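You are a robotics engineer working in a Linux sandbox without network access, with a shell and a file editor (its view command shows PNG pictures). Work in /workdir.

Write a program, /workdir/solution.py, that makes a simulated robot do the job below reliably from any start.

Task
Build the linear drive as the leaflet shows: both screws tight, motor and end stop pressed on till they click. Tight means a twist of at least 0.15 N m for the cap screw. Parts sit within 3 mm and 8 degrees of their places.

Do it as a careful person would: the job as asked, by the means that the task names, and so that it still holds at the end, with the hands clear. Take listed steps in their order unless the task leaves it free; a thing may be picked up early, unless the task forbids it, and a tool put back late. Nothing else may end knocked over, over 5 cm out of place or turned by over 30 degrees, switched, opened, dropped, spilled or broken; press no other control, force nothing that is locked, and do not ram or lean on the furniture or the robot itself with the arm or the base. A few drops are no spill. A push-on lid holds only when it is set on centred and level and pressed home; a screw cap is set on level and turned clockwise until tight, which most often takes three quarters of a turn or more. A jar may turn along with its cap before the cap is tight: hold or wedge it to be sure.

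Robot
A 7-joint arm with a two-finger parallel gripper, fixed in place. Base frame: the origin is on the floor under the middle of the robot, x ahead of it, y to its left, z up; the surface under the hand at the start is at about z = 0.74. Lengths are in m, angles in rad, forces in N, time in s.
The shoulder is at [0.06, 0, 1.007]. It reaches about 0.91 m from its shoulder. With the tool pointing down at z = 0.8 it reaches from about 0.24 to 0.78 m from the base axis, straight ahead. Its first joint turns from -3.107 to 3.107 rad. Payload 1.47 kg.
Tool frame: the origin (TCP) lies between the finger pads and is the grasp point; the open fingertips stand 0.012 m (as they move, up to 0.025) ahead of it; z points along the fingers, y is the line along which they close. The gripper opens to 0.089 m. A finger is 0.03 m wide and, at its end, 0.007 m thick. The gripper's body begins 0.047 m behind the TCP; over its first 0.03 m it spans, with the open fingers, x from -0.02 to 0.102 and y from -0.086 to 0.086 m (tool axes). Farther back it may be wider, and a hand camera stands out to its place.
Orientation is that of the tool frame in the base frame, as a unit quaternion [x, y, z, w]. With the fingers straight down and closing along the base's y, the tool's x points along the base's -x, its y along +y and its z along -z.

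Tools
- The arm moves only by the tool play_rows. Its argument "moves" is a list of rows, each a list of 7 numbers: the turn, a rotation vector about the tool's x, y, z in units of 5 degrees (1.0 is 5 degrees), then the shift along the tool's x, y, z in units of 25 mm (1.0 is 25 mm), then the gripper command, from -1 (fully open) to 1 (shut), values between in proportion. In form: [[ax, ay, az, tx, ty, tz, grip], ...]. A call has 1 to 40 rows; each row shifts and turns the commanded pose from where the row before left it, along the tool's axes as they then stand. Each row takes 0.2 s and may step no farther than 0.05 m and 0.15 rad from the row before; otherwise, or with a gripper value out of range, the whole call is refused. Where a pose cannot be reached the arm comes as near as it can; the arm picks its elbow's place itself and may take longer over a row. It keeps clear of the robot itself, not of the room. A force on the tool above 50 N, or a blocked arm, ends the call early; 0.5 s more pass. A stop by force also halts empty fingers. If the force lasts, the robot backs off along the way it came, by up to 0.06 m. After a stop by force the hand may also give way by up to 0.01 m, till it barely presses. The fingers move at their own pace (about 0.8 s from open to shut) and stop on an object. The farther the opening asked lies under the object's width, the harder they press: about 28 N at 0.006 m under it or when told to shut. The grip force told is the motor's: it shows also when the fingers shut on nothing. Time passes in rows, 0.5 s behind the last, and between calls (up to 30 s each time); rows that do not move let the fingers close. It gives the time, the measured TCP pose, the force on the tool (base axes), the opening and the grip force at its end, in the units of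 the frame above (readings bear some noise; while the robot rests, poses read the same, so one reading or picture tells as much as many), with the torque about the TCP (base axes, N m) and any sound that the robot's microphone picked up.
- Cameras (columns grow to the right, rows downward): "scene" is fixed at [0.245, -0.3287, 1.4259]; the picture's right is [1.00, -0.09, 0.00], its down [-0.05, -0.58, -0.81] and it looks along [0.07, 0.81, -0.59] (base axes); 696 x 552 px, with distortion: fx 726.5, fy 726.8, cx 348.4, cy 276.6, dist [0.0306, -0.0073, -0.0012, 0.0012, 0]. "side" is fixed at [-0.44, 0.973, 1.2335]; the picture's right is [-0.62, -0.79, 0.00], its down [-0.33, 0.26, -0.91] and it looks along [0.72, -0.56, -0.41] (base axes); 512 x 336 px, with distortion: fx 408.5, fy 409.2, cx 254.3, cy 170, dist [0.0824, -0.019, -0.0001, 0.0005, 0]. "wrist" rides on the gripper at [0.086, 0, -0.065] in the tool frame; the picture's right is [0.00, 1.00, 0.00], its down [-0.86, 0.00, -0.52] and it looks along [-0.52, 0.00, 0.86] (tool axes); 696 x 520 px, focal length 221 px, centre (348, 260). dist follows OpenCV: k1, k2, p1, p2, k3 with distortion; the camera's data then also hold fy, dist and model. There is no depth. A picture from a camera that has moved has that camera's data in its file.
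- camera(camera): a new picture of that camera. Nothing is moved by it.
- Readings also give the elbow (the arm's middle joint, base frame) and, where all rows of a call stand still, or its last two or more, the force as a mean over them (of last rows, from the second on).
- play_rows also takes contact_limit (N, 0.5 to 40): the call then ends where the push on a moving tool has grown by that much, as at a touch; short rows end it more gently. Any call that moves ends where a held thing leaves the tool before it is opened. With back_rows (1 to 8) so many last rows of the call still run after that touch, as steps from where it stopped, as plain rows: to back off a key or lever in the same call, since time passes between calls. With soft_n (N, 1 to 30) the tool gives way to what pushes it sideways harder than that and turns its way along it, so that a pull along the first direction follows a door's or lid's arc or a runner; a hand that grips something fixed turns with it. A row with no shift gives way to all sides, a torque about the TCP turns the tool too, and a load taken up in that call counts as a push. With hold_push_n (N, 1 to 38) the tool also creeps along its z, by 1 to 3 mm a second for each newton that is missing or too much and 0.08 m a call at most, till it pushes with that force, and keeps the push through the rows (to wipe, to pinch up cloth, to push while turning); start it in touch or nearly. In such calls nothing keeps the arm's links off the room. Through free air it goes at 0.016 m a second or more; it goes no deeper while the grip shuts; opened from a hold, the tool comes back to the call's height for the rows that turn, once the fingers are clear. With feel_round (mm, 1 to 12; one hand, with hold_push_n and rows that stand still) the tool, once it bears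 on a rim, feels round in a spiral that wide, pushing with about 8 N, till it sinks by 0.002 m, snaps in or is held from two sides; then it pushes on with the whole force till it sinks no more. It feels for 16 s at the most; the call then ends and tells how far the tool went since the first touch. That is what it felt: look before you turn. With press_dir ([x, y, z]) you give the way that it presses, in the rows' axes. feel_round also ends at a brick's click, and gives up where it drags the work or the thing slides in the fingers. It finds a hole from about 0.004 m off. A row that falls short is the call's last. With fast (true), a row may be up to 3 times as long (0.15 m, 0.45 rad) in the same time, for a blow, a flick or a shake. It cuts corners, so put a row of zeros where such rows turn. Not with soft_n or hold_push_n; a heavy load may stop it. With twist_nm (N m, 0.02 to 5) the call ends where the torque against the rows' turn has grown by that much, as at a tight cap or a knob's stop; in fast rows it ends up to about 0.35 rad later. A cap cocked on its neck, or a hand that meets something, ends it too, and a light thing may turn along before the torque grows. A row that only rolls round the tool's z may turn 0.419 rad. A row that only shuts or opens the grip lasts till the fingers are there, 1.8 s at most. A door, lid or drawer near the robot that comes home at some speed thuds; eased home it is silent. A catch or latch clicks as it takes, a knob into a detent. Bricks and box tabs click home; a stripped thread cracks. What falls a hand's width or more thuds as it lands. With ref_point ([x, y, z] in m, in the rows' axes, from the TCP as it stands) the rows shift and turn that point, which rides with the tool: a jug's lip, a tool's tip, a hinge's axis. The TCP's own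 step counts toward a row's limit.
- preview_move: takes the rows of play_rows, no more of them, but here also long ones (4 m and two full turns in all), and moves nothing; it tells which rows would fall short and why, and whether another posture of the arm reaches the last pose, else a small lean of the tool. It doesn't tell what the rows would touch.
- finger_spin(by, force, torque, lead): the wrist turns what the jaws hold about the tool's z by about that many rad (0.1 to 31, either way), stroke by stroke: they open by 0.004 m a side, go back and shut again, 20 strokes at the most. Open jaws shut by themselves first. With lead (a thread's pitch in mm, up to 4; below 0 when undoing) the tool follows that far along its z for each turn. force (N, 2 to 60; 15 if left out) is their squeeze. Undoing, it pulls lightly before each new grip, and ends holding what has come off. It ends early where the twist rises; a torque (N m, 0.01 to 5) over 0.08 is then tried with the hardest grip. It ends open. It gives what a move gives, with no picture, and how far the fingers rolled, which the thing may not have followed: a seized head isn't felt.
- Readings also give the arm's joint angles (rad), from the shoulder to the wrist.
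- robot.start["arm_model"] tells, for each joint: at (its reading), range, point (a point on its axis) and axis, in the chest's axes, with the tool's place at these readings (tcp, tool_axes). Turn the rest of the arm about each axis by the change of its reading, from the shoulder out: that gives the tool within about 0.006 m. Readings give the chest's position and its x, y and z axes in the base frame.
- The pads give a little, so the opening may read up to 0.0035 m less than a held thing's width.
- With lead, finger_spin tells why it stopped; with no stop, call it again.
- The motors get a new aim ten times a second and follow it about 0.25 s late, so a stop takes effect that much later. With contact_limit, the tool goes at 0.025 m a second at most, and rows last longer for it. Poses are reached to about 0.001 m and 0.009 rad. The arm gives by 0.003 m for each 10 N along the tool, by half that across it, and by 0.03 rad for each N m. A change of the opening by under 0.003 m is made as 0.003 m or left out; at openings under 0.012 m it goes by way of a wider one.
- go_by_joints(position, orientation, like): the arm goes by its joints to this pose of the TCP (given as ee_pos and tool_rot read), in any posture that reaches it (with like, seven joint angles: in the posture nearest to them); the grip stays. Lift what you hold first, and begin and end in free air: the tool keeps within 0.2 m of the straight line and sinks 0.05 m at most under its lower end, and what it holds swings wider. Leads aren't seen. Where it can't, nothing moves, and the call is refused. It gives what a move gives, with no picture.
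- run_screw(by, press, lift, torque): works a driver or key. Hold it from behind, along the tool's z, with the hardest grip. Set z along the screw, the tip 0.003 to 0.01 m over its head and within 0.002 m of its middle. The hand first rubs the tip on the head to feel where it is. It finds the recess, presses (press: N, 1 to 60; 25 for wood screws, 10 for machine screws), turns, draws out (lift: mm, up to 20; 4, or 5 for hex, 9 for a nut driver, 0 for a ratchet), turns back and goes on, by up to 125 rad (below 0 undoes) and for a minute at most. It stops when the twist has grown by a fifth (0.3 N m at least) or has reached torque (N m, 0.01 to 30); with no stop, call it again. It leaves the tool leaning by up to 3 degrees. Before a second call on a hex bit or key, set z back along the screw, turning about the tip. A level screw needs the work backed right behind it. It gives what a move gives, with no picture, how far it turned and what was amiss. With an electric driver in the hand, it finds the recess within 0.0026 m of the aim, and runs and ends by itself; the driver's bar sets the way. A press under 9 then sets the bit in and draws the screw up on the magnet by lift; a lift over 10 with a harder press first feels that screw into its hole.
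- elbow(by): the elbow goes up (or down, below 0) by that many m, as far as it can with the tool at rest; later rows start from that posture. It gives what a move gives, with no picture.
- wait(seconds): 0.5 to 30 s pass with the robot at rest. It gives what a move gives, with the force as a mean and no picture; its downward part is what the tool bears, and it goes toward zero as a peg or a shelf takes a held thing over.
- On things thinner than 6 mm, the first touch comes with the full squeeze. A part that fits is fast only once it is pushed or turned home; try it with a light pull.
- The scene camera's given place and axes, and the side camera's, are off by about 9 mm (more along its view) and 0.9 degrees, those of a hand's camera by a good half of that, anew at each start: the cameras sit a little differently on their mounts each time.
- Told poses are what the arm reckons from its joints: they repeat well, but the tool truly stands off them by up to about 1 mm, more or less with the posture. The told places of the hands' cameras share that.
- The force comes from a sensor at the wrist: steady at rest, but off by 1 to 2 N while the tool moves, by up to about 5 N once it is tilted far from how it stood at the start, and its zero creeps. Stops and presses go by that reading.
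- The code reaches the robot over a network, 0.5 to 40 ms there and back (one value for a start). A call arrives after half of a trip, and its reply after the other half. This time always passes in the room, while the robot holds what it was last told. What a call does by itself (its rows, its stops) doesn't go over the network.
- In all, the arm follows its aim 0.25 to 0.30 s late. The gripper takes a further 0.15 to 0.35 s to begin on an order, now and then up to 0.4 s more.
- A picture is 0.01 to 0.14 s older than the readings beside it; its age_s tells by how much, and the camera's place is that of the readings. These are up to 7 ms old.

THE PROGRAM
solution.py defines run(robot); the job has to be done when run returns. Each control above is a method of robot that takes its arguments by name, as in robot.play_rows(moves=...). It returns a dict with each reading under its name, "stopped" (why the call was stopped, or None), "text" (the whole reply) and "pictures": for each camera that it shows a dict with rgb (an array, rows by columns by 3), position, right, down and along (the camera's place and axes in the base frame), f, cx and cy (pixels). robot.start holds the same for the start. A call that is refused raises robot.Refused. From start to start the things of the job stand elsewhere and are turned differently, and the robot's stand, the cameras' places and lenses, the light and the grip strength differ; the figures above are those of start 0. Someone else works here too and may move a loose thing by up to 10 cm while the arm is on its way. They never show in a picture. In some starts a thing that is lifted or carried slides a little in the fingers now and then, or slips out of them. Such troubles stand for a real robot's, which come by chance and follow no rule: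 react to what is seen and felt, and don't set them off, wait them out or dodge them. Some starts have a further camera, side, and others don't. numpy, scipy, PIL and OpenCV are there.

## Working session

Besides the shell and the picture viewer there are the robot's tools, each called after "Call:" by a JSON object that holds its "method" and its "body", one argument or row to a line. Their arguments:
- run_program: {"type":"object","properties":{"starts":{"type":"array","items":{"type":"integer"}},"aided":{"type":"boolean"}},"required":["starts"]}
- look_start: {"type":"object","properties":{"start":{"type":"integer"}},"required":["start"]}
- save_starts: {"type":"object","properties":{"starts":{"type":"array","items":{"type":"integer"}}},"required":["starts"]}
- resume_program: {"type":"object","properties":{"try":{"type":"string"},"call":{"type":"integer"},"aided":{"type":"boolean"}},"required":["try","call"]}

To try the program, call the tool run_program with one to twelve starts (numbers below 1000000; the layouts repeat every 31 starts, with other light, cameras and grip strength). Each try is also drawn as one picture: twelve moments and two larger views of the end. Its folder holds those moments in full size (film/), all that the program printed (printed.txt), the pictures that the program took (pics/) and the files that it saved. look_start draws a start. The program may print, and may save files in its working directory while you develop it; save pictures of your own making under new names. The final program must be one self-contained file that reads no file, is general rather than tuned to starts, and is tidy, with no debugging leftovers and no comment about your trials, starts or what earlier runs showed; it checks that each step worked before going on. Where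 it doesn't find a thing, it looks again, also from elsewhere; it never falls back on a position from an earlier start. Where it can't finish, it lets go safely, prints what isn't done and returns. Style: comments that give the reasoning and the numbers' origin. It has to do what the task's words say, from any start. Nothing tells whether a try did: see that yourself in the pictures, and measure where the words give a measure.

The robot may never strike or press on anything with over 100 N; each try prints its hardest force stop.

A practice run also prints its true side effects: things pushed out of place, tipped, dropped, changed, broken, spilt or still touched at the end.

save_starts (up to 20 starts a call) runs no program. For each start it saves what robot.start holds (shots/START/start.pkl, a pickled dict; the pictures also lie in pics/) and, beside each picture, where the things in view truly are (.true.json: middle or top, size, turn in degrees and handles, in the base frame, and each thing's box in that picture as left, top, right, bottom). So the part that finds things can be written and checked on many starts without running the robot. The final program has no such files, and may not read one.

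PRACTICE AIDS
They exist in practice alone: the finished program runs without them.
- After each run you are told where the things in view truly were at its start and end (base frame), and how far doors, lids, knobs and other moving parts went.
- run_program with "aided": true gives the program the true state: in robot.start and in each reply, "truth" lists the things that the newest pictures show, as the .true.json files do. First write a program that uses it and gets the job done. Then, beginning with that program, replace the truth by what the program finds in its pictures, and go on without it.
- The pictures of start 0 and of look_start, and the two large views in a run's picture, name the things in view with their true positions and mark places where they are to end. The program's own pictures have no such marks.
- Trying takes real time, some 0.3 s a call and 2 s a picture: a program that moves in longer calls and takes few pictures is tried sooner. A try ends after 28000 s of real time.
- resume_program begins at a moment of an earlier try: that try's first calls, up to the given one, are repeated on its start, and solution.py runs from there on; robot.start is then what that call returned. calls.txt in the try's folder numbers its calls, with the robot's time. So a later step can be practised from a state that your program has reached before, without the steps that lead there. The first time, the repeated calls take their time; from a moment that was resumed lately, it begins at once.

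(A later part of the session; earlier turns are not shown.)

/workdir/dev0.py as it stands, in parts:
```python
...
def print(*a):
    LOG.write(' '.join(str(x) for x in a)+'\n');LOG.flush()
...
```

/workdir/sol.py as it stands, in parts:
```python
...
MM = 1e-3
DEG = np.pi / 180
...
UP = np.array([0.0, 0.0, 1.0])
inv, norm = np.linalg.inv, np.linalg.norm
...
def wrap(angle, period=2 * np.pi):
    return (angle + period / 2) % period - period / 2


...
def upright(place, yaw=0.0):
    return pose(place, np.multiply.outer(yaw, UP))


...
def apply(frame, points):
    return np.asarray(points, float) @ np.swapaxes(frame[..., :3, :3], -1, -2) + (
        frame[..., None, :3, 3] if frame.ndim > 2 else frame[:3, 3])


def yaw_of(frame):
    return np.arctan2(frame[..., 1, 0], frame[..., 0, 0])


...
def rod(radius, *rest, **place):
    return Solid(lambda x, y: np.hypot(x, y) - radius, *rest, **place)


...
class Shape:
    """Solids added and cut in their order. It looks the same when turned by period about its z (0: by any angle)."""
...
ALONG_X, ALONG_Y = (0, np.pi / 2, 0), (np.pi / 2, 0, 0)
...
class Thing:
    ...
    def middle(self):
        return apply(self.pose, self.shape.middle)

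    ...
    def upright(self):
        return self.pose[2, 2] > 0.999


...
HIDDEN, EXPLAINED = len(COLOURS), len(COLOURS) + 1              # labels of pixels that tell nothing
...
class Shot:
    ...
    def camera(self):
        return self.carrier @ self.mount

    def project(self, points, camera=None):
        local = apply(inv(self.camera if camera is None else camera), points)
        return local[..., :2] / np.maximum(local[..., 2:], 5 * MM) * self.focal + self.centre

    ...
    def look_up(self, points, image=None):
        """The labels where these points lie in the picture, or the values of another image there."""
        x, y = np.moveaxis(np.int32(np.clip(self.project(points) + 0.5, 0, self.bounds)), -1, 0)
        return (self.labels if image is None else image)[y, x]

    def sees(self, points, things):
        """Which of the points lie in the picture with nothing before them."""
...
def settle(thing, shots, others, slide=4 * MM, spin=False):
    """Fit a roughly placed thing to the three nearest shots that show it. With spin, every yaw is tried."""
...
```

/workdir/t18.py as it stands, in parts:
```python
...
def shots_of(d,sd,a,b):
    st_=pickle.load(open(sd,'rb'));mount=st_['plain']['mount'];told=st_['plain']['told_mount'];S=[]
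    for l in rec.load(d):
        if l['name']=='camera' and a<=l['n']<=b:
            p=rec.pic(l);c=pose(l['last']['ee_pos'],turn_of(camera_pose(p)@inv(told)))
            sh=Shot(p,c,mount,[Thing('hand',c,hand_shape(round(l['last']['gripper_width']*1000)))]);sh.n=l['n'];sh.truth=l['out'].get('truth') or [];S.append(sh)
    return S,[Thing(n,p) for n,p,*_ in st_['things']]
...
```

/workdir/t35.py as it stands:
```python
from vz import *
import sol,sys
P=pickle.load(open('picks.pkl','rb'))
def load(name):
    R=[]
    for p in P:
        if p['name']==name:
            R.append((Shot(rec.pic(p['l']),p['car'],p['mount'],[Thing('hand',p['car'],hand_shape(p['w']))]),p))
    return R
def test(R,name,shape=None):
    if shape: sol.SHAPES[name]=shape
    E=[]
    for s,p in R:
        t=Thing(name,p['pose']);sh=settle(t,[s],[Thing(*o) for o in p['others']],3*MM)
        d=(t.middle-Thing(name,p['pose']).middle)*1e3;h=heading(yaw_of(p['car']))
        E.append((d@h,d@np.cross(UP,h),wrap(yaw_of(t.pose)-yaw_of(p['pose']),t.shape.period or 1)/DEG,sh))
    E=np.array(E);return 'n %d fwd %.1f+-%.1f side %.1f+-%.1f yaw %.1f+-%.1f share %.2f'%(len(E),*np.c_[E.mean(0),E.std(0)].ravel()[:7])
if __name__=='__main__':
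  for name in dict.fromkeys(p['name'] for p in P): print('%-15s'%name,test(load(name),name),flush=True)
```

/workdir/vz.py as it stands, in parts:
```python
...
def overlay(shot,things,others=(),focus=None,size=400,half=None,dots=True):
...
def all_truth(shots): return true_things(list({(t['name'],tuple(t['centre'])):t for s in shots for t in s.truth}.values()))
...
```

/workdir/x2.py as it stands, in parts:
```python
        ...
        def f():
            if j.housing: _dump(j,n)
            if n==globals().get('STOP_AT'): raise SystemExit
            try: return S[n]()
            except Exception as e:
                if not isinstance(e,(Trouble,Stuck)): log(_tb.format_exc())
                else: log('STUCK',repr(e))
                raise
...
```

```bash
cd /workdir && cat > t38.py <<'EOF'
# carriage / half nut yaw from single survey shots vs. view angle
from vz import *
from t18 import shots_of
import glob
res={'carriage':[],'half nut':[]}
for d in sorted(glob.glob('runs/036_*'))[:9]:
    d=d.split('/')[1];sd=sorted(glob.glob(f'runs/{d}/state_*.pkl'),key=lambda f:int(f.split('_')[-1][:-4]))[0]
    n=int(sd.split('_')[-1][:-4]);S,TH=shots_of(d,sd,0,n);TT=all_truth(S)
    for t in TT:
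        if t.name in res:
            est=min((o for o in TH if o.name==t.name),key=lambda o:norm(o.middle-t.middle))
            print(d,t.name,'survey yaw err %.1f'%(wrap(yaw_of(est.pose)-yaw_of(t.pose),t.shape.period)/DEG),end='; ')
            for s in S:
                v=s.camera[:3,3]-t.middle;p=s.project(t.middle)
                if norm(v)<.36 and s.sees(t.middle[None]+UP*.02,[o for o in TH if o is not est])[0] and (p>30).all() and (p<s.bounds-30).all():
                    k=Thing(t.name,est.pose);settle(k,[s],[o for o in TH if o is not est],2*MM)
                    res[t.name].append((np.degrees(np.arccos(v[2]/norm(v))),wrap(yaw_of(k.pose)-yaw_of(t.pose),t.shape.period)/DEG))
    print()
for k,r in res.items():
    r=np.array(r)
    for a,b in ((0,15),(15,25),(25,35),(35,60)):
        e=r[(r[:,0]>=a)&(r[:,0]<b),1];print(k,a,b,len(e),e.round(0))
EOF
python t38.py
```

```text
036_start105 half nut survey yaw err 0.9; 036_start105 half nut survey yaw err 1.0; 036_start105 carriage survey yaw err -2.1; 
036_start107 half nut survey yaw err 0.6; 036_start107 half nut survey yaw err 0.5; 036_start107 carriage survey yaw err -2.7; 
036_start113 half nut survey yaw err 0.5; 036_start113 half nut survey yaw err 0.9; 036_start113 carriage survey yaw err 1.5; 
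036_start115 half nut survey yaw err -1.3; 036_start115 half nut survey yaw err -2.2; 036_start115 carriage survey yaw err -1.8; 036_start115 carriage survey yaw err -1.8; 036_start115 carriage survey yaw err -1.8; 
036_start117 half nut survey yaw err 1.6; 036_start117 half nut survey yaw err -0.1; 036_start117 carriage survey yaw err 2.1; 
036_start122 half nut survey yaw err -1.8; 036_start122 half nut survey yaw err 2.0; 036_start122 carriage survey yaw err 2.4; 
036_start123 half nut survey yaw err -1.4; 036_start123 half nut survey yaw err -1.9; 036_start123 carriage survey yaw err -3.6; 
036_start124 half nut survey yaw err -0.3; 036_start124 half nut survey yaw err -1.1; 036_start124 carriage survey yaw err 2.1; 
036_start125 half nut survey yaw err 0.4; 036_start125 half nut survey yaw err 1.4; 036_start125 carriage survey yaw err -0.3; 
carriage 0 15 6 [ 3. -5.  4.  0. -5.  6.]
carriage 15 25 10 [ 1. -2. -2.  2.  1. -2.  5.  2.  1. -4.]
carriage 25 35 1 [1.]
carriage 35 60 16 [-4.  3. -6. -1.  3.  3.  4. -2. -2.  3. -0.  3.  3. -0.  1.  3.]
half nut 0 15 14 [ 0. -1. -5. -5. -3. -2.  4. 25.  0.  3.  2. -1.  9. -0.]
half nut 15 25 15 [ 4. -0. -6.  1.  3. -0.  1. -0. -1. -1.  1. -1. -1. -6.  3.]
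half nut 25 35 4 [ 1.  2. -3. -0.]
half nut 35 60 38 [-1.  1. -2.  2. -1.  1.  1. -1. -1.  2.  2. -2.  2. -2. -1.  1. -1.  3. -2. -2. -2. -0. -2. -2.  2.  2.  1.  5.  1. -1.  2.  1. -2.  2.  2. -2.  1. -1.]
```

```bash
cd /workdir && cat > t39.py <<'EOF'
from t35 import *
from t18 import shots_of
import glob
D=[]
for d in sorted(glob.glob('runs/03[56]_*')):
    d=d.split('/')[1];sd=sorted(glob.glob(f'runs/{d}/state_*.pkl'),key=lambda f:int(f.split('_')[-1][:-4]))
    if not sd: continue
    n=int(sd[0].split('_')[-1][:-4]);S,TH=shots_of(d,sd[0],0,n);t=[t for t in all_truth(S) if t.name=='carriage'][0]
    S=[s for s in S if (s.look_up(apply(t.pose,t.shape.hulls[0]))!=HIDDEN).mean()>.4];S=sorted(S,key=lambda s:norm(s.camera[:3,3]-t.middle))[:3]
    D.append((S,t.pose,[o for o in TH if o.name!='carriage']))
R=load('carriage')
for r,z,L in ((4,17,27.5),(3,17,27.5),(2.5,18,27.5),(2,18.5,27.5),(2.5,17,27.5),(3,18,27.5),(1.6,19,27.5),(2,17,27.5)):
    sh=Shape(rod(20,0,33.3,'green'),rod(15.4,0,26,None),rod(8.8,26,33.3,None),*[rod(r,*sp,'steel',z=z,turn=ALONG_Y) for sp in((-L,-20),(20,L))],period=np.pi)
    a=test(R,'carriage',sh);e=[]
    for i,(S,p,O) in enumerate(D):
        k=Thing('carriage',p@upright((0,0,0),(4 if i%2 else -4)*DEG));settle(k,S,O,2*MM);e.append(wrap(yaw_of(k.pose)-yaw_of(p),np.pi)/DEG)
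    print(r,z,L,a,'| survey rms %.1f max %.1f'%(np.sqrt(np.mean(np.square(e))),np.abs(e).max()),flush=True)
EOF
python t39.py
```

```text
4 17 27.5 n 17 fwd -0.5+-0.5 side 0.2+-0.5 yaw 0.4+-3.9 share 0.64 | survey rms 2.3 max 4.3
3 17 27.5 n 17 fwd -0.6+-0.5 side 0.2+-0.5 yaw 0.5+-5.2 share 0.63 | survey rms 4.6 max 8.2
2.5 18 27.5 n 17 fwd -0.6+-0.5 side 0.2+-0.5 yaw 0.0+-4.0 share 0.64 | survey rms 4.0 max 6.8
2 18.5 27.5 n 17 fwd -0.6+-0.5 side 0.2+-0.5 yaw -2.3+-4.6 share 0.65 | survey rms 4.2 max 8.4
2.5 17 27.5 n 17 fwd -0.6+-0.5 side 0.2+-0.5 yaw 2.5+-5.9 share 0.64 | survey rms 4.8 max 6.6
3 18 27.5 n 17 fwd -0.6+-0.5 side 0.2+-0.5 yaw -1.7+-3.9 share 0.65 | survey rms 3.5 max 8.2
1.6 19 27.5 n 17 fwd -0.6+-0.5 side 0.2+-0.5 yaw -2.0+-4.4 share 0.65 | survey rms 4.4 max 7.4
2 17 27.5 n 17 fwd -0.6+-0.5 side 0.2+-0.5 yaw 5.7+-7.6 share 0.64 | survey rms 6.0 max 12.2
```

```bash
cd /workdir && sed -i 's/^for r,z,L in .*/for r,z,L in ((4.5,17,27.5),(5,17,27.5),(4,17,28),(4.5,17,28),(4,16.3,27.7),(4.4,16.3,27.7),(4,17.7,27.7),(4.4,17.7,27.7)):/' t39.py && cat >> t39.py <<'EOF'
cv2.imwrite('v/a.png',np.vstack([np.hstack([overlay(s,[Thing('carriage',p['pose'])],size=350,dots=k) for s,p in R[:4]]) for k in (0,1)]))
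EOF
python t39.py
```

```text
4.5 17 27.5 n 17 fwd -0.6+-0.5 side 0.2+-0.5 yaw 0.4+-2.9 share 0.64 | survey rms 1.6 max 4.8
5 17 27.5 n 17 fwd -0.5+-0.5 side 0.2+-0.5 yaw -0.4+-0.9 share 0.65 | survey rms 1.0 max 3.1
4 17 28 n 17 fwd -0.5+-0.5 side 0.2+-0.5 yaw -0.4+-3.3 share 0.64 | survey rms 2.1 max 3.6
4.5 17 28 n 17 fwd -0.5+-0.5 side 0.2+-0.5 yaw -1.6+-2.3 share 0.64 | survey rms 2.6 max 9.0
4 16.3 27.7 n 17 fwd -0.5+-0.5 side 0.2+-0.5 yaw 0.8+-2.8 share 0.64 | survey rms 1.8 max 4.1
4.4 16.3 27.7 n 17 fwd -0.5+-0.5 side 0.2+-0.5 yaw 0.6+-1.7 share 0.65 | survey rms 1.3 max 2.5
4 17.7 27.7 n 17 fwd -0.5+-0.5 side 0.2+-0.5 yaw -1.5+-3.6 share 0.64 | survey rms 2.3 max 3.7
4.4 17.7 27.7 n 17 fwd -0.5+-0.5 side 0.2+-0.5 yaw -1.2+-3.6 share 0.64 | survey rms 1.7 max 4.5
```

View /workdir/v/a.png

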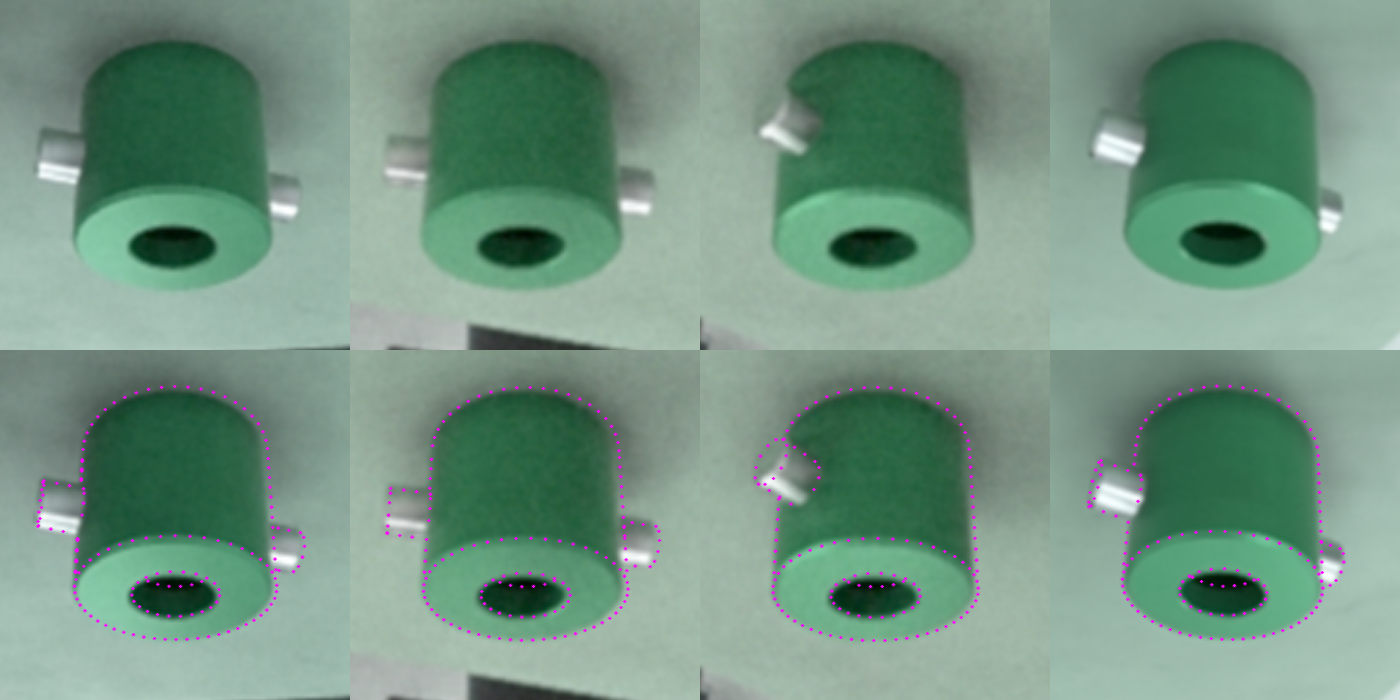

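```bash
cd /workdir && ls && wc -l src/*.py
```

```text
__pycache__
a.txt
b.txt
build.py
cal0.npy
cal3.npy
cal6.npy
dev.py
dev0.py
e1.py
e2.py
e3.py
ed.py
g1.py
g2.py
g3.py
g4.py
geo.pkl
geo.py
gf.py
holds.pkl
leaf.pkl
lg.py
lm.py
mock.py
mont.py
picks.pkl
pics
rec.py
runs
scr.pkl
shots
skip.py
sol.py
solution.py
src
src_v1
st.py
start0
stop.py
t1.py
t10.py
t11.py
t12.py
t13.py
t14.py
t15.py
t16.py
t17.py
t18.py
t19.py
t2.py
t20.py
t21.py
t22.py
t23.py
t24.py
t25.py
t26.py
t27.py
t28.py
t29.py
t3.py
t30.py
t31.py
t32.py
t33.py
t34.py
t35.py
t36.py
t37.py
t38.py
t39.py
t4.py
t5.py
t6.py
t7.py
t8.py
t9.py
v
vz.py
x1.py
x2.py
x3.py
x4.py
xk.py
xo.py
y.py
    78 src/a_base.py
   124 src/b_arm.py
   238 src/c_shapes.py
   489 src/d_vision.py
   316 src/e_bench.py
   403 src/f_work.py
   338 src/g_job.py
  1986 total
```

```bash
cd /workdir && cat src/a_base.py src/b_arm.py src/c_shapes.py
```

```text
import collections
import contextlib
import functools
import itertools

import cv2
import numpy as np
from scipy.optimize import least_squares
from scipy.spatial import ConvexHull
from scipy.spatial.transform import Rotation

MM = 1e-3
DEG = np.pi / 180
TABLE = 0.74                        # height of the bench top, from the task
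UP = np.array([0.0, 0.0, 1.0])
inv, norm = np.linalg.inv, np.linalg.norm


class Trouble(Exception):
    """A step went wrong in a way that a fresh look and another try may mend."""


class Stuck(Exception):
    """The job can't be finished."""


# ---------------------------------------------------------------- poses (4 x 4 matrices, also in stacks)

def wrap(angle, period=2 * np.pi):
    return (angle + period / 2) % period - period / 2


def heading(angle):
    return np.stack([np.cos(angle), np.sin(angle), np.zeros_like(angle, dtype=float)], -1)


def pose(place=(0, 0, 0), turn=(0, 0, 0)):
    """The pose with this origin and this rotation vector."""
    place, turn = np.broadcast_arrays(np.asarray(place, float), np.asarray(turn, float))
    out = np.zeros(place.shape[:-1] + (4, 4))
    out[..., :3, :3] = Rotation.from_rotvec(turn.reshape(-1, 3).copy()).as_matrix().reshape(out[..., :3, :3].shape)
    out[..., :3, 3] = place
    out[..., 3, 3] = 1
    return out


def upright(place, yaw=0.0):
    return pose(place, np.multiply.outer(yaw, UP))


def tool_pose(place, yaw, lean=0.0):
    """Fingers down with the camera side toward yaw; a lean over 0 lifts the camera side."""
    return upright(place, yaw) @ np.diag([1.0, -1, -1, 1]) @ pose(turn=np.multiply.outer(lean, [0, 1, 0]))


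def shifted(frame, by):
    return pose(by) @ frame


def apply(frame, points):
    return np.asarray(points, float) @ np.swapaxes(frame[..., :3, :3], -1, -2) + (
        frame[..., None, :3, 3] if frame.ndim > 2 else frame[:3, 3])


def yaw_of(frame):
    return np.arctan2(frame[..., 1, 0], frame[..., 0, 0])


def tilt_of(frame):
    return np.arccos(np.clip(frame[..., 2, 2], -1, 1))


def turn_of(matrix):
    return Rotation.from_matrix(matrix[..., :3, :3]).as_rotvec()


def unit(vectors):
    return vectors / (norm(vectors, axis=-1, keepdims=True) + 1e-12)


# ---------------------------------------------------------------- the arm

OPEN = 0.0887                       # widest opening, as the gripper reads it


def fingertip(opening):
    """How far the tips stand ahead of the TCP: the fingers swing on 55 mm links (12 mm open, 25 mm at most)."""
    return np.sqrt(0.055 ** 2 - (opening / 2 - 0.0089) ** 2) - 0.030


class Arm:
    """The arm's readings, its kinematics, and moves to poses in the base frame."""

    def __init__(self, robot):
        self.robot = robot
        model = robot.start["arm_model"]
        chest = np.array(robot.start["chest position"])
        self.zero, self.limits = np.array(model["at"]), np.array(model["range"])
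        self.pivots = np.array(model["point"]) + chest
        self.axes = np.array(model["axis"]) / norm(model["axis"], axis=1)[:, None]
        self.home = pose(chest + model["tcp"], turn_of(np.array(model["tool_axes"]).T))
        self.opening = OPEN
        self.laden = 0.0                            # the width of what the fingers hold
        self.heard = ""
        self.note(robot.start)

    def note(self, reply):
        self.reply = reply
        self.pose = pose(reply["ee_pos"], Rotation.from_quat(reply["tool_rot"]).as_rotvec())
        self.joints = np.array(reply["joint angles"])
        self.force = np.array(reply.get("mean force", reply["ft_force"]))
        self.width = reply["gripper_width"]
        self.heard += str(reply.get("heard") or "") + " "
        if self.laden and (self.width < self.laden - 4 * MM or "left the tool" in (reply["stopped"] or "")):
            self.laden = 0.0
            raise Trouble("a part has slipped out of the fingers")
        return reply["stopped"]

    def bearing(self, place):
        """The direction from the shoulder to a place."""
        away = place - self.pivots[0]
        return np.arctan2(away[..., 1], away[..., 0])

    def chain(self, joints):
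        """Tool poses, joint places and joint axes for a stack of joint angles."""
        frame = np.tile(np.eye(4), (len(joints), 1, 1))
        pivots, axes = [], []
        for pivot, axis, angle in zip(self.pivots, self.axes, (joints - self.zero).T):
            pivots.append(frame[:, :3, :3] @ pivot + frame[:, :3, 3])
            axes.append(frame[:, :3, :3] @ axis)
            frame = frame @ pose(pivot, np.outer(angle, axis)) @ pose(-pivot)
        return frame @ self.home, np.stack(pivots, 1), np.stack(axes, 1)

    def solve(self, targets, seed=None):
        """Joint angles for a stack of tool poses, and what each posture costs (infinite: out of reach).

        The spare joint keeps the elbow on top, and swings it only to keep the wrist's joints off their stops.
        """
        count = len(targets)
        if seed is None:                            # the wrist may be straight or rolled either way
            rolls = np.repeat([0.0, -1.5, 1.5], count)
            targets = np.tile(targets, (3, 1, 1))
            joints = np.tile([0, 0.3, 0, 1.7, 0, 0.8, 0], (3 * count, 1))
            joints[:, 0], joints[:, 4] = self.bearing(targets[:, :3, 3]), rolls
            joints[:, 6] = wrap(joints[:, 0] - yaw_of(targets) - rolls)
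        else:
            joints = np.broadcast_to(seed, (count, 7)).copy()
        for _ in range(18):
            tool, pivots, axes = self.chain(joints)
            miss = np.c_[targets[:, :3, 3] - tool[:, :3, 3], turn_of(targets @ inv(tool)) * 0.3]
            jacobian = np.concatenate([np.cross(axes, tool[:, None, :3, 3] - pivots), axes * 0.3], 2)
            over = joints - np.clip(joints, self.limits[:, 0] + 0.5, self.limits[:, 1] - 0.5)
            pull = 9 * over + joints * [0, 0, 1, 0, 0.03, 0, 0]
            stiff = 9 * (over != 0) + np.array([0.3, 0.3, 1, 0.3, 0.3, 0.3, 0.3])
            gram = jacobian @ np.swapaxes(jacobian, 1, 2) + 1e-5 * stiff[..., None] * np.eye(7)
            step = np.linalg.solve(gram, jacobian @ miss[..., None] - 1e-5 * pull[..., None])[..., 0]
            joints += step * np.minimum(1, 0.5 / abs(step).max(1, keepdims=True, initial=1e-9))
        # The arm is stretched straight at 0.4 rad of joint 4; nearer than 0.3 rad to that it follows badly.
        good = (norm(miss, axis=1) < MM) & (abs(over).max(1) < 0.35) & (joints[:, 3] > 0.7) & (abs(joints[:, 2]) < 1)
        good &= joints[:, 1] > -1.4                 # leaning back farther, it folds onto itself
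        cost = np.where(good, (pull * joints).sum(1) / 3 + np.maximum(1.1 - joints[:, 3], 0), np.inf)
        best = np.argmin(cost.reshape(-1, count), 0) * count + np.arange(count)
        return joints[best], cost[best]

    def play(self, rows, **options):
        grip = float(np.clip(1 - 2 * self.opening / OPEN, -1, 1))
        return self.note(self.robot.play_rows(moves=[[*map(float, row), grip] for row in rows], **options))

    def line(self, target, step=0.03, **options):
        """Go straight to a pose in steps of that length and come to rest; tells why it stopped short, if it did."""
        change = inv(self.pose) @ target
        shift, turn = change[:3, 3], turn_of(change)
        count = int(np.clip(np.ceil(max(norm(shift) / step, norm(turn) / 0.1)), 1, 39))
        rows = [np.r_[turn / count / (5 * DEG), pose(turn=-turn * i / count)[:3, :3] @ shift / count / 0.025]
                for i in range(count)]
        return self.play(rows + [np.zeros(6)], **options)

    def reach(self, target):
        """The same through free air, unless the tool is there already."""
        return self.line(target) if norm((target - self.pose)[:3, 3]) > 2 * MM else None

    def rise(self, by, step=0.03, **options):
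        return self.line(shifted(self.pose, UP * by), step, **options)

    def home_in(self, target, point=(0, 0, 0), **options):
        """Go to a pose, and mend what is left at that point of the tool's frame: aims come in steps of 0.7 mm."""
        for _ in range(4):
            if norm((apply(target, point) - apply(self.pose, point)) * [1, 1, 0.5]) < 0.35 * MM:
                break
            if stopped := self.line(target, **options):
                return stopped

    def jump(self, joints):
        """Go by the joints, which also puts the elbow where solve wants it."""
        target = self.chain(joints[None])[0][0]
        quaternion = Rotation.from_matrix(target[:3, :3]).as_quat()
        return self.note(self.robot.go_by_joints(position=target[:3, 3].tolist(), orientation=quaternion.tolist(),
                                                 like=joints.tolist()))

    def grip(self, opening):
        self.opening = min(max(opening, 0.0), OPEN)
        return self.play([np.zeros(6)] * 2)


# ---------------------------------------------------------------- shapes, in mm, measured on the parts

class Solid:
    """A prism between two heights; flat is the signed distance to its outline, blunt the radius of its rims.

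    With no paint it is a hole.
    """

    def __init__(self, flat, low, high, paint, x=0, y=0, z=0, turn=(0, 0, 0), blunt=0):
        self.flat, self.low, self.high, self.paint, self.blunt = flat, low, high, paint, blunt
        self.frame, self.ends = pose((x, y, z), turn), (low, high)
        rays, reach = heading(np.linspace(0, 2 * np.pi, 1441))[:, :2], np.zeros(1441)
        for step in 256 * 0.5 ** np.arange(17):
            reach += step * (flat(*(rays.T * (reach + step))) < 0)
        self.outline = rays * reach[:, None]
        self.arc = np.r_[0, np.cumsum(norm(np.diff(self.outline, axis=0), axis=1))]

    def distance(self, points):
        x, y, z = ((points - self.frame[:3, 3]) @ self.frame[:3, :3]).T
        side, end = self.flat(x, y) + self.blunt, np.maximum(self.ends[0] - z, z - self.ends[1]) + self.blunt
        return np.hypot(np.maximum(side, 0), np.maximum(end, 0)) + np.minimum(np.maximum(side, end), 0) - self.blunt

    def hull(self):
        corners = self.outline[np.argmax(self.outline @ heading(np.arange(16) * np.pi / 8)[:, :2].T, 0)]
        return apply(self.frame, np.c_[np.tile(corners, (2, 1)), np.repeat([self.low, self.high], 16)])

    def ring(self, height, gap):
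        """Points round the outline at one height, about gap apart, and the outline's direction there."""
        count = max(int(self.arc[-1] / gap), 12)
        along = (np.arange(count) + 0.5) / count * self.arc[-1]
        ahead, behind = (apply(self.frame, np.c_[np.interp(s, self.arc, self.outline[:, 0]),
                                                 np.interp(s, self.arc, self.outline[:, 1]), np.full(count, height)])
                         for s in (along + 0.05, along - 0.05))
        return (ahead + behind) / 2, unit(ahead - behind)


def rod(radius, *rest, **place):
    return Solid(lambda x, y: np.hypot(x, y) - radius, *rest, **place)


def slab(half_x, half_y, *rest, corner=0.0, **place):
    def flat(x, y):
        x, y = abs(x) - half_x + corner, abs(y) - half_y + corner
        return np.hypot(np.maximum(x, 0), np.maximum(y, 0)) + np.minimum(np.maximum(x, y), 0) - corner
    return Solid(flat, *rest, **place)


def half_rod(radius, *rest):
    return Solid(lambda x, y: np.maximum(np.hypot(x + 7, y) - radius, -x - 7), *rest, x=7)


def hexagon(half_width, *rest):
    return Solid(lambda x, y: np.hypot(x, y) * np.cos(wrap(np.arctan2(y, x), np.pi / 3)) - half_width, *rest)


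def toothed(teeth, *rest):
    """A gear of module 2.5 with a tooth on its x axis: the tips stand a module above the pitch circle."""
    def flat(x, y):
        off = abs(wrap(np.arctan2(y, x) * teeth)) / np.pi
        return np.hypot(x, y) - 1.25 * teeth - np.clip((0.4 - off) * 10, -3.1, 2.3)
    return Solid(flat, *rest)


class Shape:
    """Solids added and cut in their order. It looks the same when turned by period about its z (0: by any angle)."""

    def __init__(self, *solids, period=0.0):
        self.solids, self.period = solids, period
        self.hulls, self.paints = zip(*[(solid.hull() * MM, solid.paint) for solid in solids if solid.paint])
        self.low, self.high = np.vstack(self.hulls).min(0), np.vstack(self.hulls).max(0)
        self.middle, (_, self.width, self.size) = (self.low + self.high) / 2, np.sort(self.high - self.low)
        self.flip = pose(2 * self.middle[2] * UP, (np.pi, 0, 0))
        self.gap = np.sqrt(self.size / MM) / 3                  # some hundred edge points, whatever the size
        for hole in (solid for solid in solids if not solid.paint):     # its open ends go on, else they seem lidded
            beyond = [self.distance(hole.ring(z, 5)[0] * MM).min() for z in (hole.low - 0.5, hole.high + 0.5)]
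            hole.ends = np.where(np.array(beyond) > 0, (-999, 999), (hole.low, hole.high))

    def distance(self, points):
        total = np.full(len(points), np.inf)
        for solid in self.solids:
            here = solid.distance(points / MM) * MM
            total = np.minimum(total, here) if solid.paint else np.maximum(total, -here)
        return total

    def paint(self, points):
        """The paint at each point; none outside."""
        names = np.full(len(points), "", object)
        for solid in self.solids:
            names[solid.distance(points / MM) < 0] = solid.paint or ""
        return names

    def rims(self):
        """Points on the edges and the edges' directions: of four spots round such a point, one lies in the part,
        or two of different paint."""
        found = []
        for solid in self.solids:
            for height in (solid.low, solid.high):
                points, along = solid.ring(height, self.gap)
                axis = solid.frame[:3, 2]
                spots = np.sort([self.paint((points + i * axis + j * np.cross(along, axis)) * MM)
                                 for i in (-0.2, 0.2) for j in (-0.2, 0.2)], 0)
                keep = (spots[1] == "") & (spots[2] != spots[3])
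                found.append((points[keep] * MM, along[keep]))
        return tuple(map(np.vstack, zip(*found)))

    def edges(self, eye):
        """The rims, and the lines where a wall turns away from an eye at this place."""
        found = [self.rims]
        for solid in self.solids:
            axis = solid.frame[:3, 2]
            for height, end in ((solid.low, -axis), (solid.high, axis)) if solid.blunt else ():
                points, along = solid.ring(height, self.gap / 2)
                side, out = np.cross(along, axis), unit(np.cross(along, eye / MM - points))
                keep = (out @ end) * (out * side).sum(1) > 0    # a rounded rim shows only where it is the outline
                points += solid.blunt * (out * np.sign(out @ end)[:, None] - end - side)
                found.append((points[keep] * MM, along[keep]))
            if solid.paint and solid.high - solid.low > 3 * self.gap:
                foot, along = solid.ring(solid.low, 0.3)
                facing = (np.cross(along, axis) * (eye / MM - foot)).sum(1) > 0
                rise = np.arange(self.gap, solid.high - solid.low - self.gap / 2, self.gap)
                points = (foot[facing != np.roll(facing, 1), None] + rise[:, None] * axis).reshape(-1, 3) * MM
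                points = points[abs(self.distance(points)) < 0.05 * MM]
                found.append((points, np.tile(axis, (len(points), 1))))
        return tuple(map(np.vstack, zip(*found)))

    @functools.cache
    def skin(self, gap, out=0.0):
        """Points about gap apart on the surface, or that far out from it."""
        spans = [np.arange(a - out - gap / 3, b + out + gap, gap) for a, b in zip(self.low, self.high)]
        points = np.stack(np.meshgrid(*spans), -1).reshape(-1, 3)
        points = points[abs(self.distance(points) - out) < 0.6 * gap]
        for _ in range(3):
            here = self.distance(points)
            slope = np.stack([self.distance(points + 1e-5 * axis) - here for axis in np.eye(3)], 1)
            points = points - unit(slope) * (here - out)[:, None]
        return points[abs(self.distance(points) - out) < 0.1 * MM]


def bearing(radius, height, seal_out, seal_in, bore, seal):
    return Shape(rod(radius, 0, height, "steel"), rod(seal_out, 0, height, seal), rod(seal_in, 0, height, "steel"),
                 rod(bore, 0, height, None))


ALONG_X, ALONG_Y = (0, np.pi / 2, 0), (np.pi / 2, 0, 0)
SPINDLE_AXIS, PINION_AXIS = -20.0, 32.5             # on the housing's x; the gears' pitch radii add up to 52.5
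SCREW_HOLES, DOWELS = [(57.3, 36.9), (-57.3, -36.9)], [(-57.3, 36.9), (57.3, -36.9)]
NEST = slab(97.5, 61.5, 0, 5, "dark"), slab(77.6, 58, 5, 17.5, "dark"), slab(69, 49, 5, 17.5, None)
HOUSING = (slab(68, 48, 5, 46.5, "light", corner=8), rod(41.1, 16, 46.5, None, SPINDLE_AXIS),
           rod(28.05, 16, 46.5, None, 32.7), *[rod(4.1, 25, 46.5, None, *at) for at in SCREW_HOLES],
           rod(18, 11, 16, None, SPINDLE_AXIS), rod(9, 16, 22, "light", PINION_AXIS),
           rod(4, 22, 32, "steel", PINION_AXIS), *[rod(3, 46.5, 54.8, "steel", *at) for at in DOWELS])
SHAPES = {
    "nest": Shape(*NEST, period=np.pi),
    "housing": Shape(*HOUSING, period=2 * np.pi),
    "housing in its nest": Shape(*NEST, *HOUSING, period=2 * np.pi),
    "leaflet": Shape(slab(210, 1, 0, 306, "print", turn=(-np.pi / 6, 0, 0)), period=2 * np.pi),
    "robot": Shape(rod(85, 0, 350, "light")),
    "spindle stand": Shape(slab(62.8, 27.8, 0, 5, "dark", 35), rod(17, 5, 47, "dark"), rod(16.5, 5, 23, "dark", 70),
                           rod(11, 5, 47, None), rod(5, 5, 23, None, 70), period=2 * np.pi),
    "key stand": Shape(slab(55.8, 46.8, 0, 4, "blue", 0, -24.8), slab(17.4, 17.4, 4, 43.7, "blue", corner=4),
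                       slab(53, 18, 4, 20, "blue", 0, -51, corner=4), rod(5, 4, 43.7, None),
                       *[rod(4.5, 4, 20, None, x, -51) for x in (-17.5, 17.5)], period=2 * np.pi),
    "black bearing": bearing(17.5, 11, 14.65, 10.4, 7.5, "dark"),
    "orange bearing": bearing(21, 12, 18, 13.2, 10, "orange"),
    "gear": Shape(toothed(28, 0, 12, "light"), rod(16.9, 12, 23, "light"), period=np.pi / 14),
    "gear hub": Shape(rod(16.9, 0, 23, "light"), hexagon(8.8, 0, 23, None), period=np.pi / 3),
    "pinion": Shape(toothed(14, 0, 12, "brass"), rod(9.8, 12, 24, "brass"), rod(4.1, 0, 24, None), period=np.pi / 7),
    "spindle": Shape(rod(8, 0, 166.5, "steel"), rod(10, 33, 61, "steel"), rod(6, 166.5, 178.7, "steel"),
                     rod(4.7, 178.7, 180, "steel")),
    "cover": Shape(slab(68, 48, 0, 5, "blue", corner=8), rod(25.7, 5, 15.3, "blue", SPINDLE_AXIS),
                   rod(22.3, 5, 11.4, "blue", PINION_AXIS), rod(21.3, 9, 15.3, None, SPINDLE_AXIS),
                   rod(13, 0, 9, None, SPINDLE_AXIS), rod(19.2, 5, 11.4, None, PINION_AXIS),
                   rod(4.8, 0, 5, None, PINION_AXIS), *[rod(4.2, 0, 5, None, *at) for at in SCREW_HOLES],
                   *[rod(3.1, 0, 5, None, *at) for at in DOWELS], period=2 * np.pi),
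    "screw": Shape(rod(4, 0, 13, "dark"), rod(6.5, 13, 21, "dark"), rod(3.3, 17, 21, None)),
    "key": Shape(slab(11, 9, -38, 38, "orange", z=97, turn=ALONG_X, corner=7, blunt=7), rod(3.2, 0, 87, "dark"),
                 period=np.pi),
    "ring": Shape(rod(23, 0, 10, "red"), rod(10.5, 0, 10, None)),
    "half nut": Shape(half_rod(14.9, 0, 24, "brass"), half_rod(13.3, 24, 26, "brass"), rod(8.8, 0, 26, None),
                      period=2 * np.pi),
    "carriage": Shape(rod(20, 0, 33.3, "green"), rod(15.4, 0, 26, None), rod(8.8, 26, 33.3, None),
                      *[rod(4, *span, "steel", z=17, turn=ALONG_Y) for span in ((-27.5, -20), (20, 27.5))],
                      period=np.pi),
    "motor": Shape(rod(18.6, 15.5, 71, "dark"), rod(16.6, 71, 73, "dark"), rod(4, 0, 15.5, "steel"),
                   rod(6, 73, 76, "steel")),
    "end stop": Shape(rod(13, 0, 18, "yellow"), rod(4.8, 0, 13, None)),
}


@functools.cache
def hand_shape(opening):
    """The hand in the tool's frame at an opening in whole mm: body, camera, and each finger with its links."""
    half, tip = opening / 2, fingertip(opening * MM) / MM
    link = np.array([half + 12, tip - 42]), np.array([np.interp(opening, [0, 40, 89], [43, 58, 74]), -60])
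    solids = [slab(24.5, 51, -90, -47, "light", 3.5, corner=12), slab(37.5, 51, -160, -85, "light", corner=30),
              slab(12, 16, -125, -88, "dark", -45),
              slab(12, 13, -24, 0, "dark", 85.5, 0, -77.7, turn=(0, -0.55, 0)),
              slab(8, 10, -56, 0, "dark", 80, 0, -95, turn=(0, 0.94, 0))]
    for side in (-1, 1):
        (y, z), (dy, dz) = link[0], link[1] - link[0]
        solids += [slab(15.5, 3.5, tip - 9, tip, "dark", 0, side * (half + 3.5)),
                   slab(15.5, 6.5, tip - 42, tip - 9, "dark", 0, side * (half + 6.5)),
                   slab(9, 11, -4, np.hypot(dy, dz) + 8, "dark", 0, side * y, z,
                        turn=(-side * np.arctan2(dy, dz), 0, 0))]
    return Shape(*solids)


class Thing:
    def __init__(self, name, where, shape=None):
        self.name, self.pose, self.shape = name, where, shape or SHAPES[name]
        self.fixed = False                          # a fixture, or a part that is built in
        self.checked = False                        # it has been looked at from near by since it was last touched

    @property
    def middle(self):
        return apply(self.pose, self.shape.middle)

    @property
    def bottom(self):
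        return apply(self.pose, np.vstack(self.shape.hulls))[:, 2].min()

    @property
    def upright(self):
        return self.pose[2, 2] > 0.999


def distance(things, points, limit):
    """From each point to the nearest of the things, up to a limit; below 0 inside one."""
    total = np.full(len(points), limit)
    for thing in things:
        local = apply(inv(thing.pose), points)
        near = ((local > thing.shape.low - limit) & (local < thing.shape.high + limit)).all(1)
        if near.any():
            total[near] = np.minimum(total[near], thing.shape.distance(local[near]))
    return total
```

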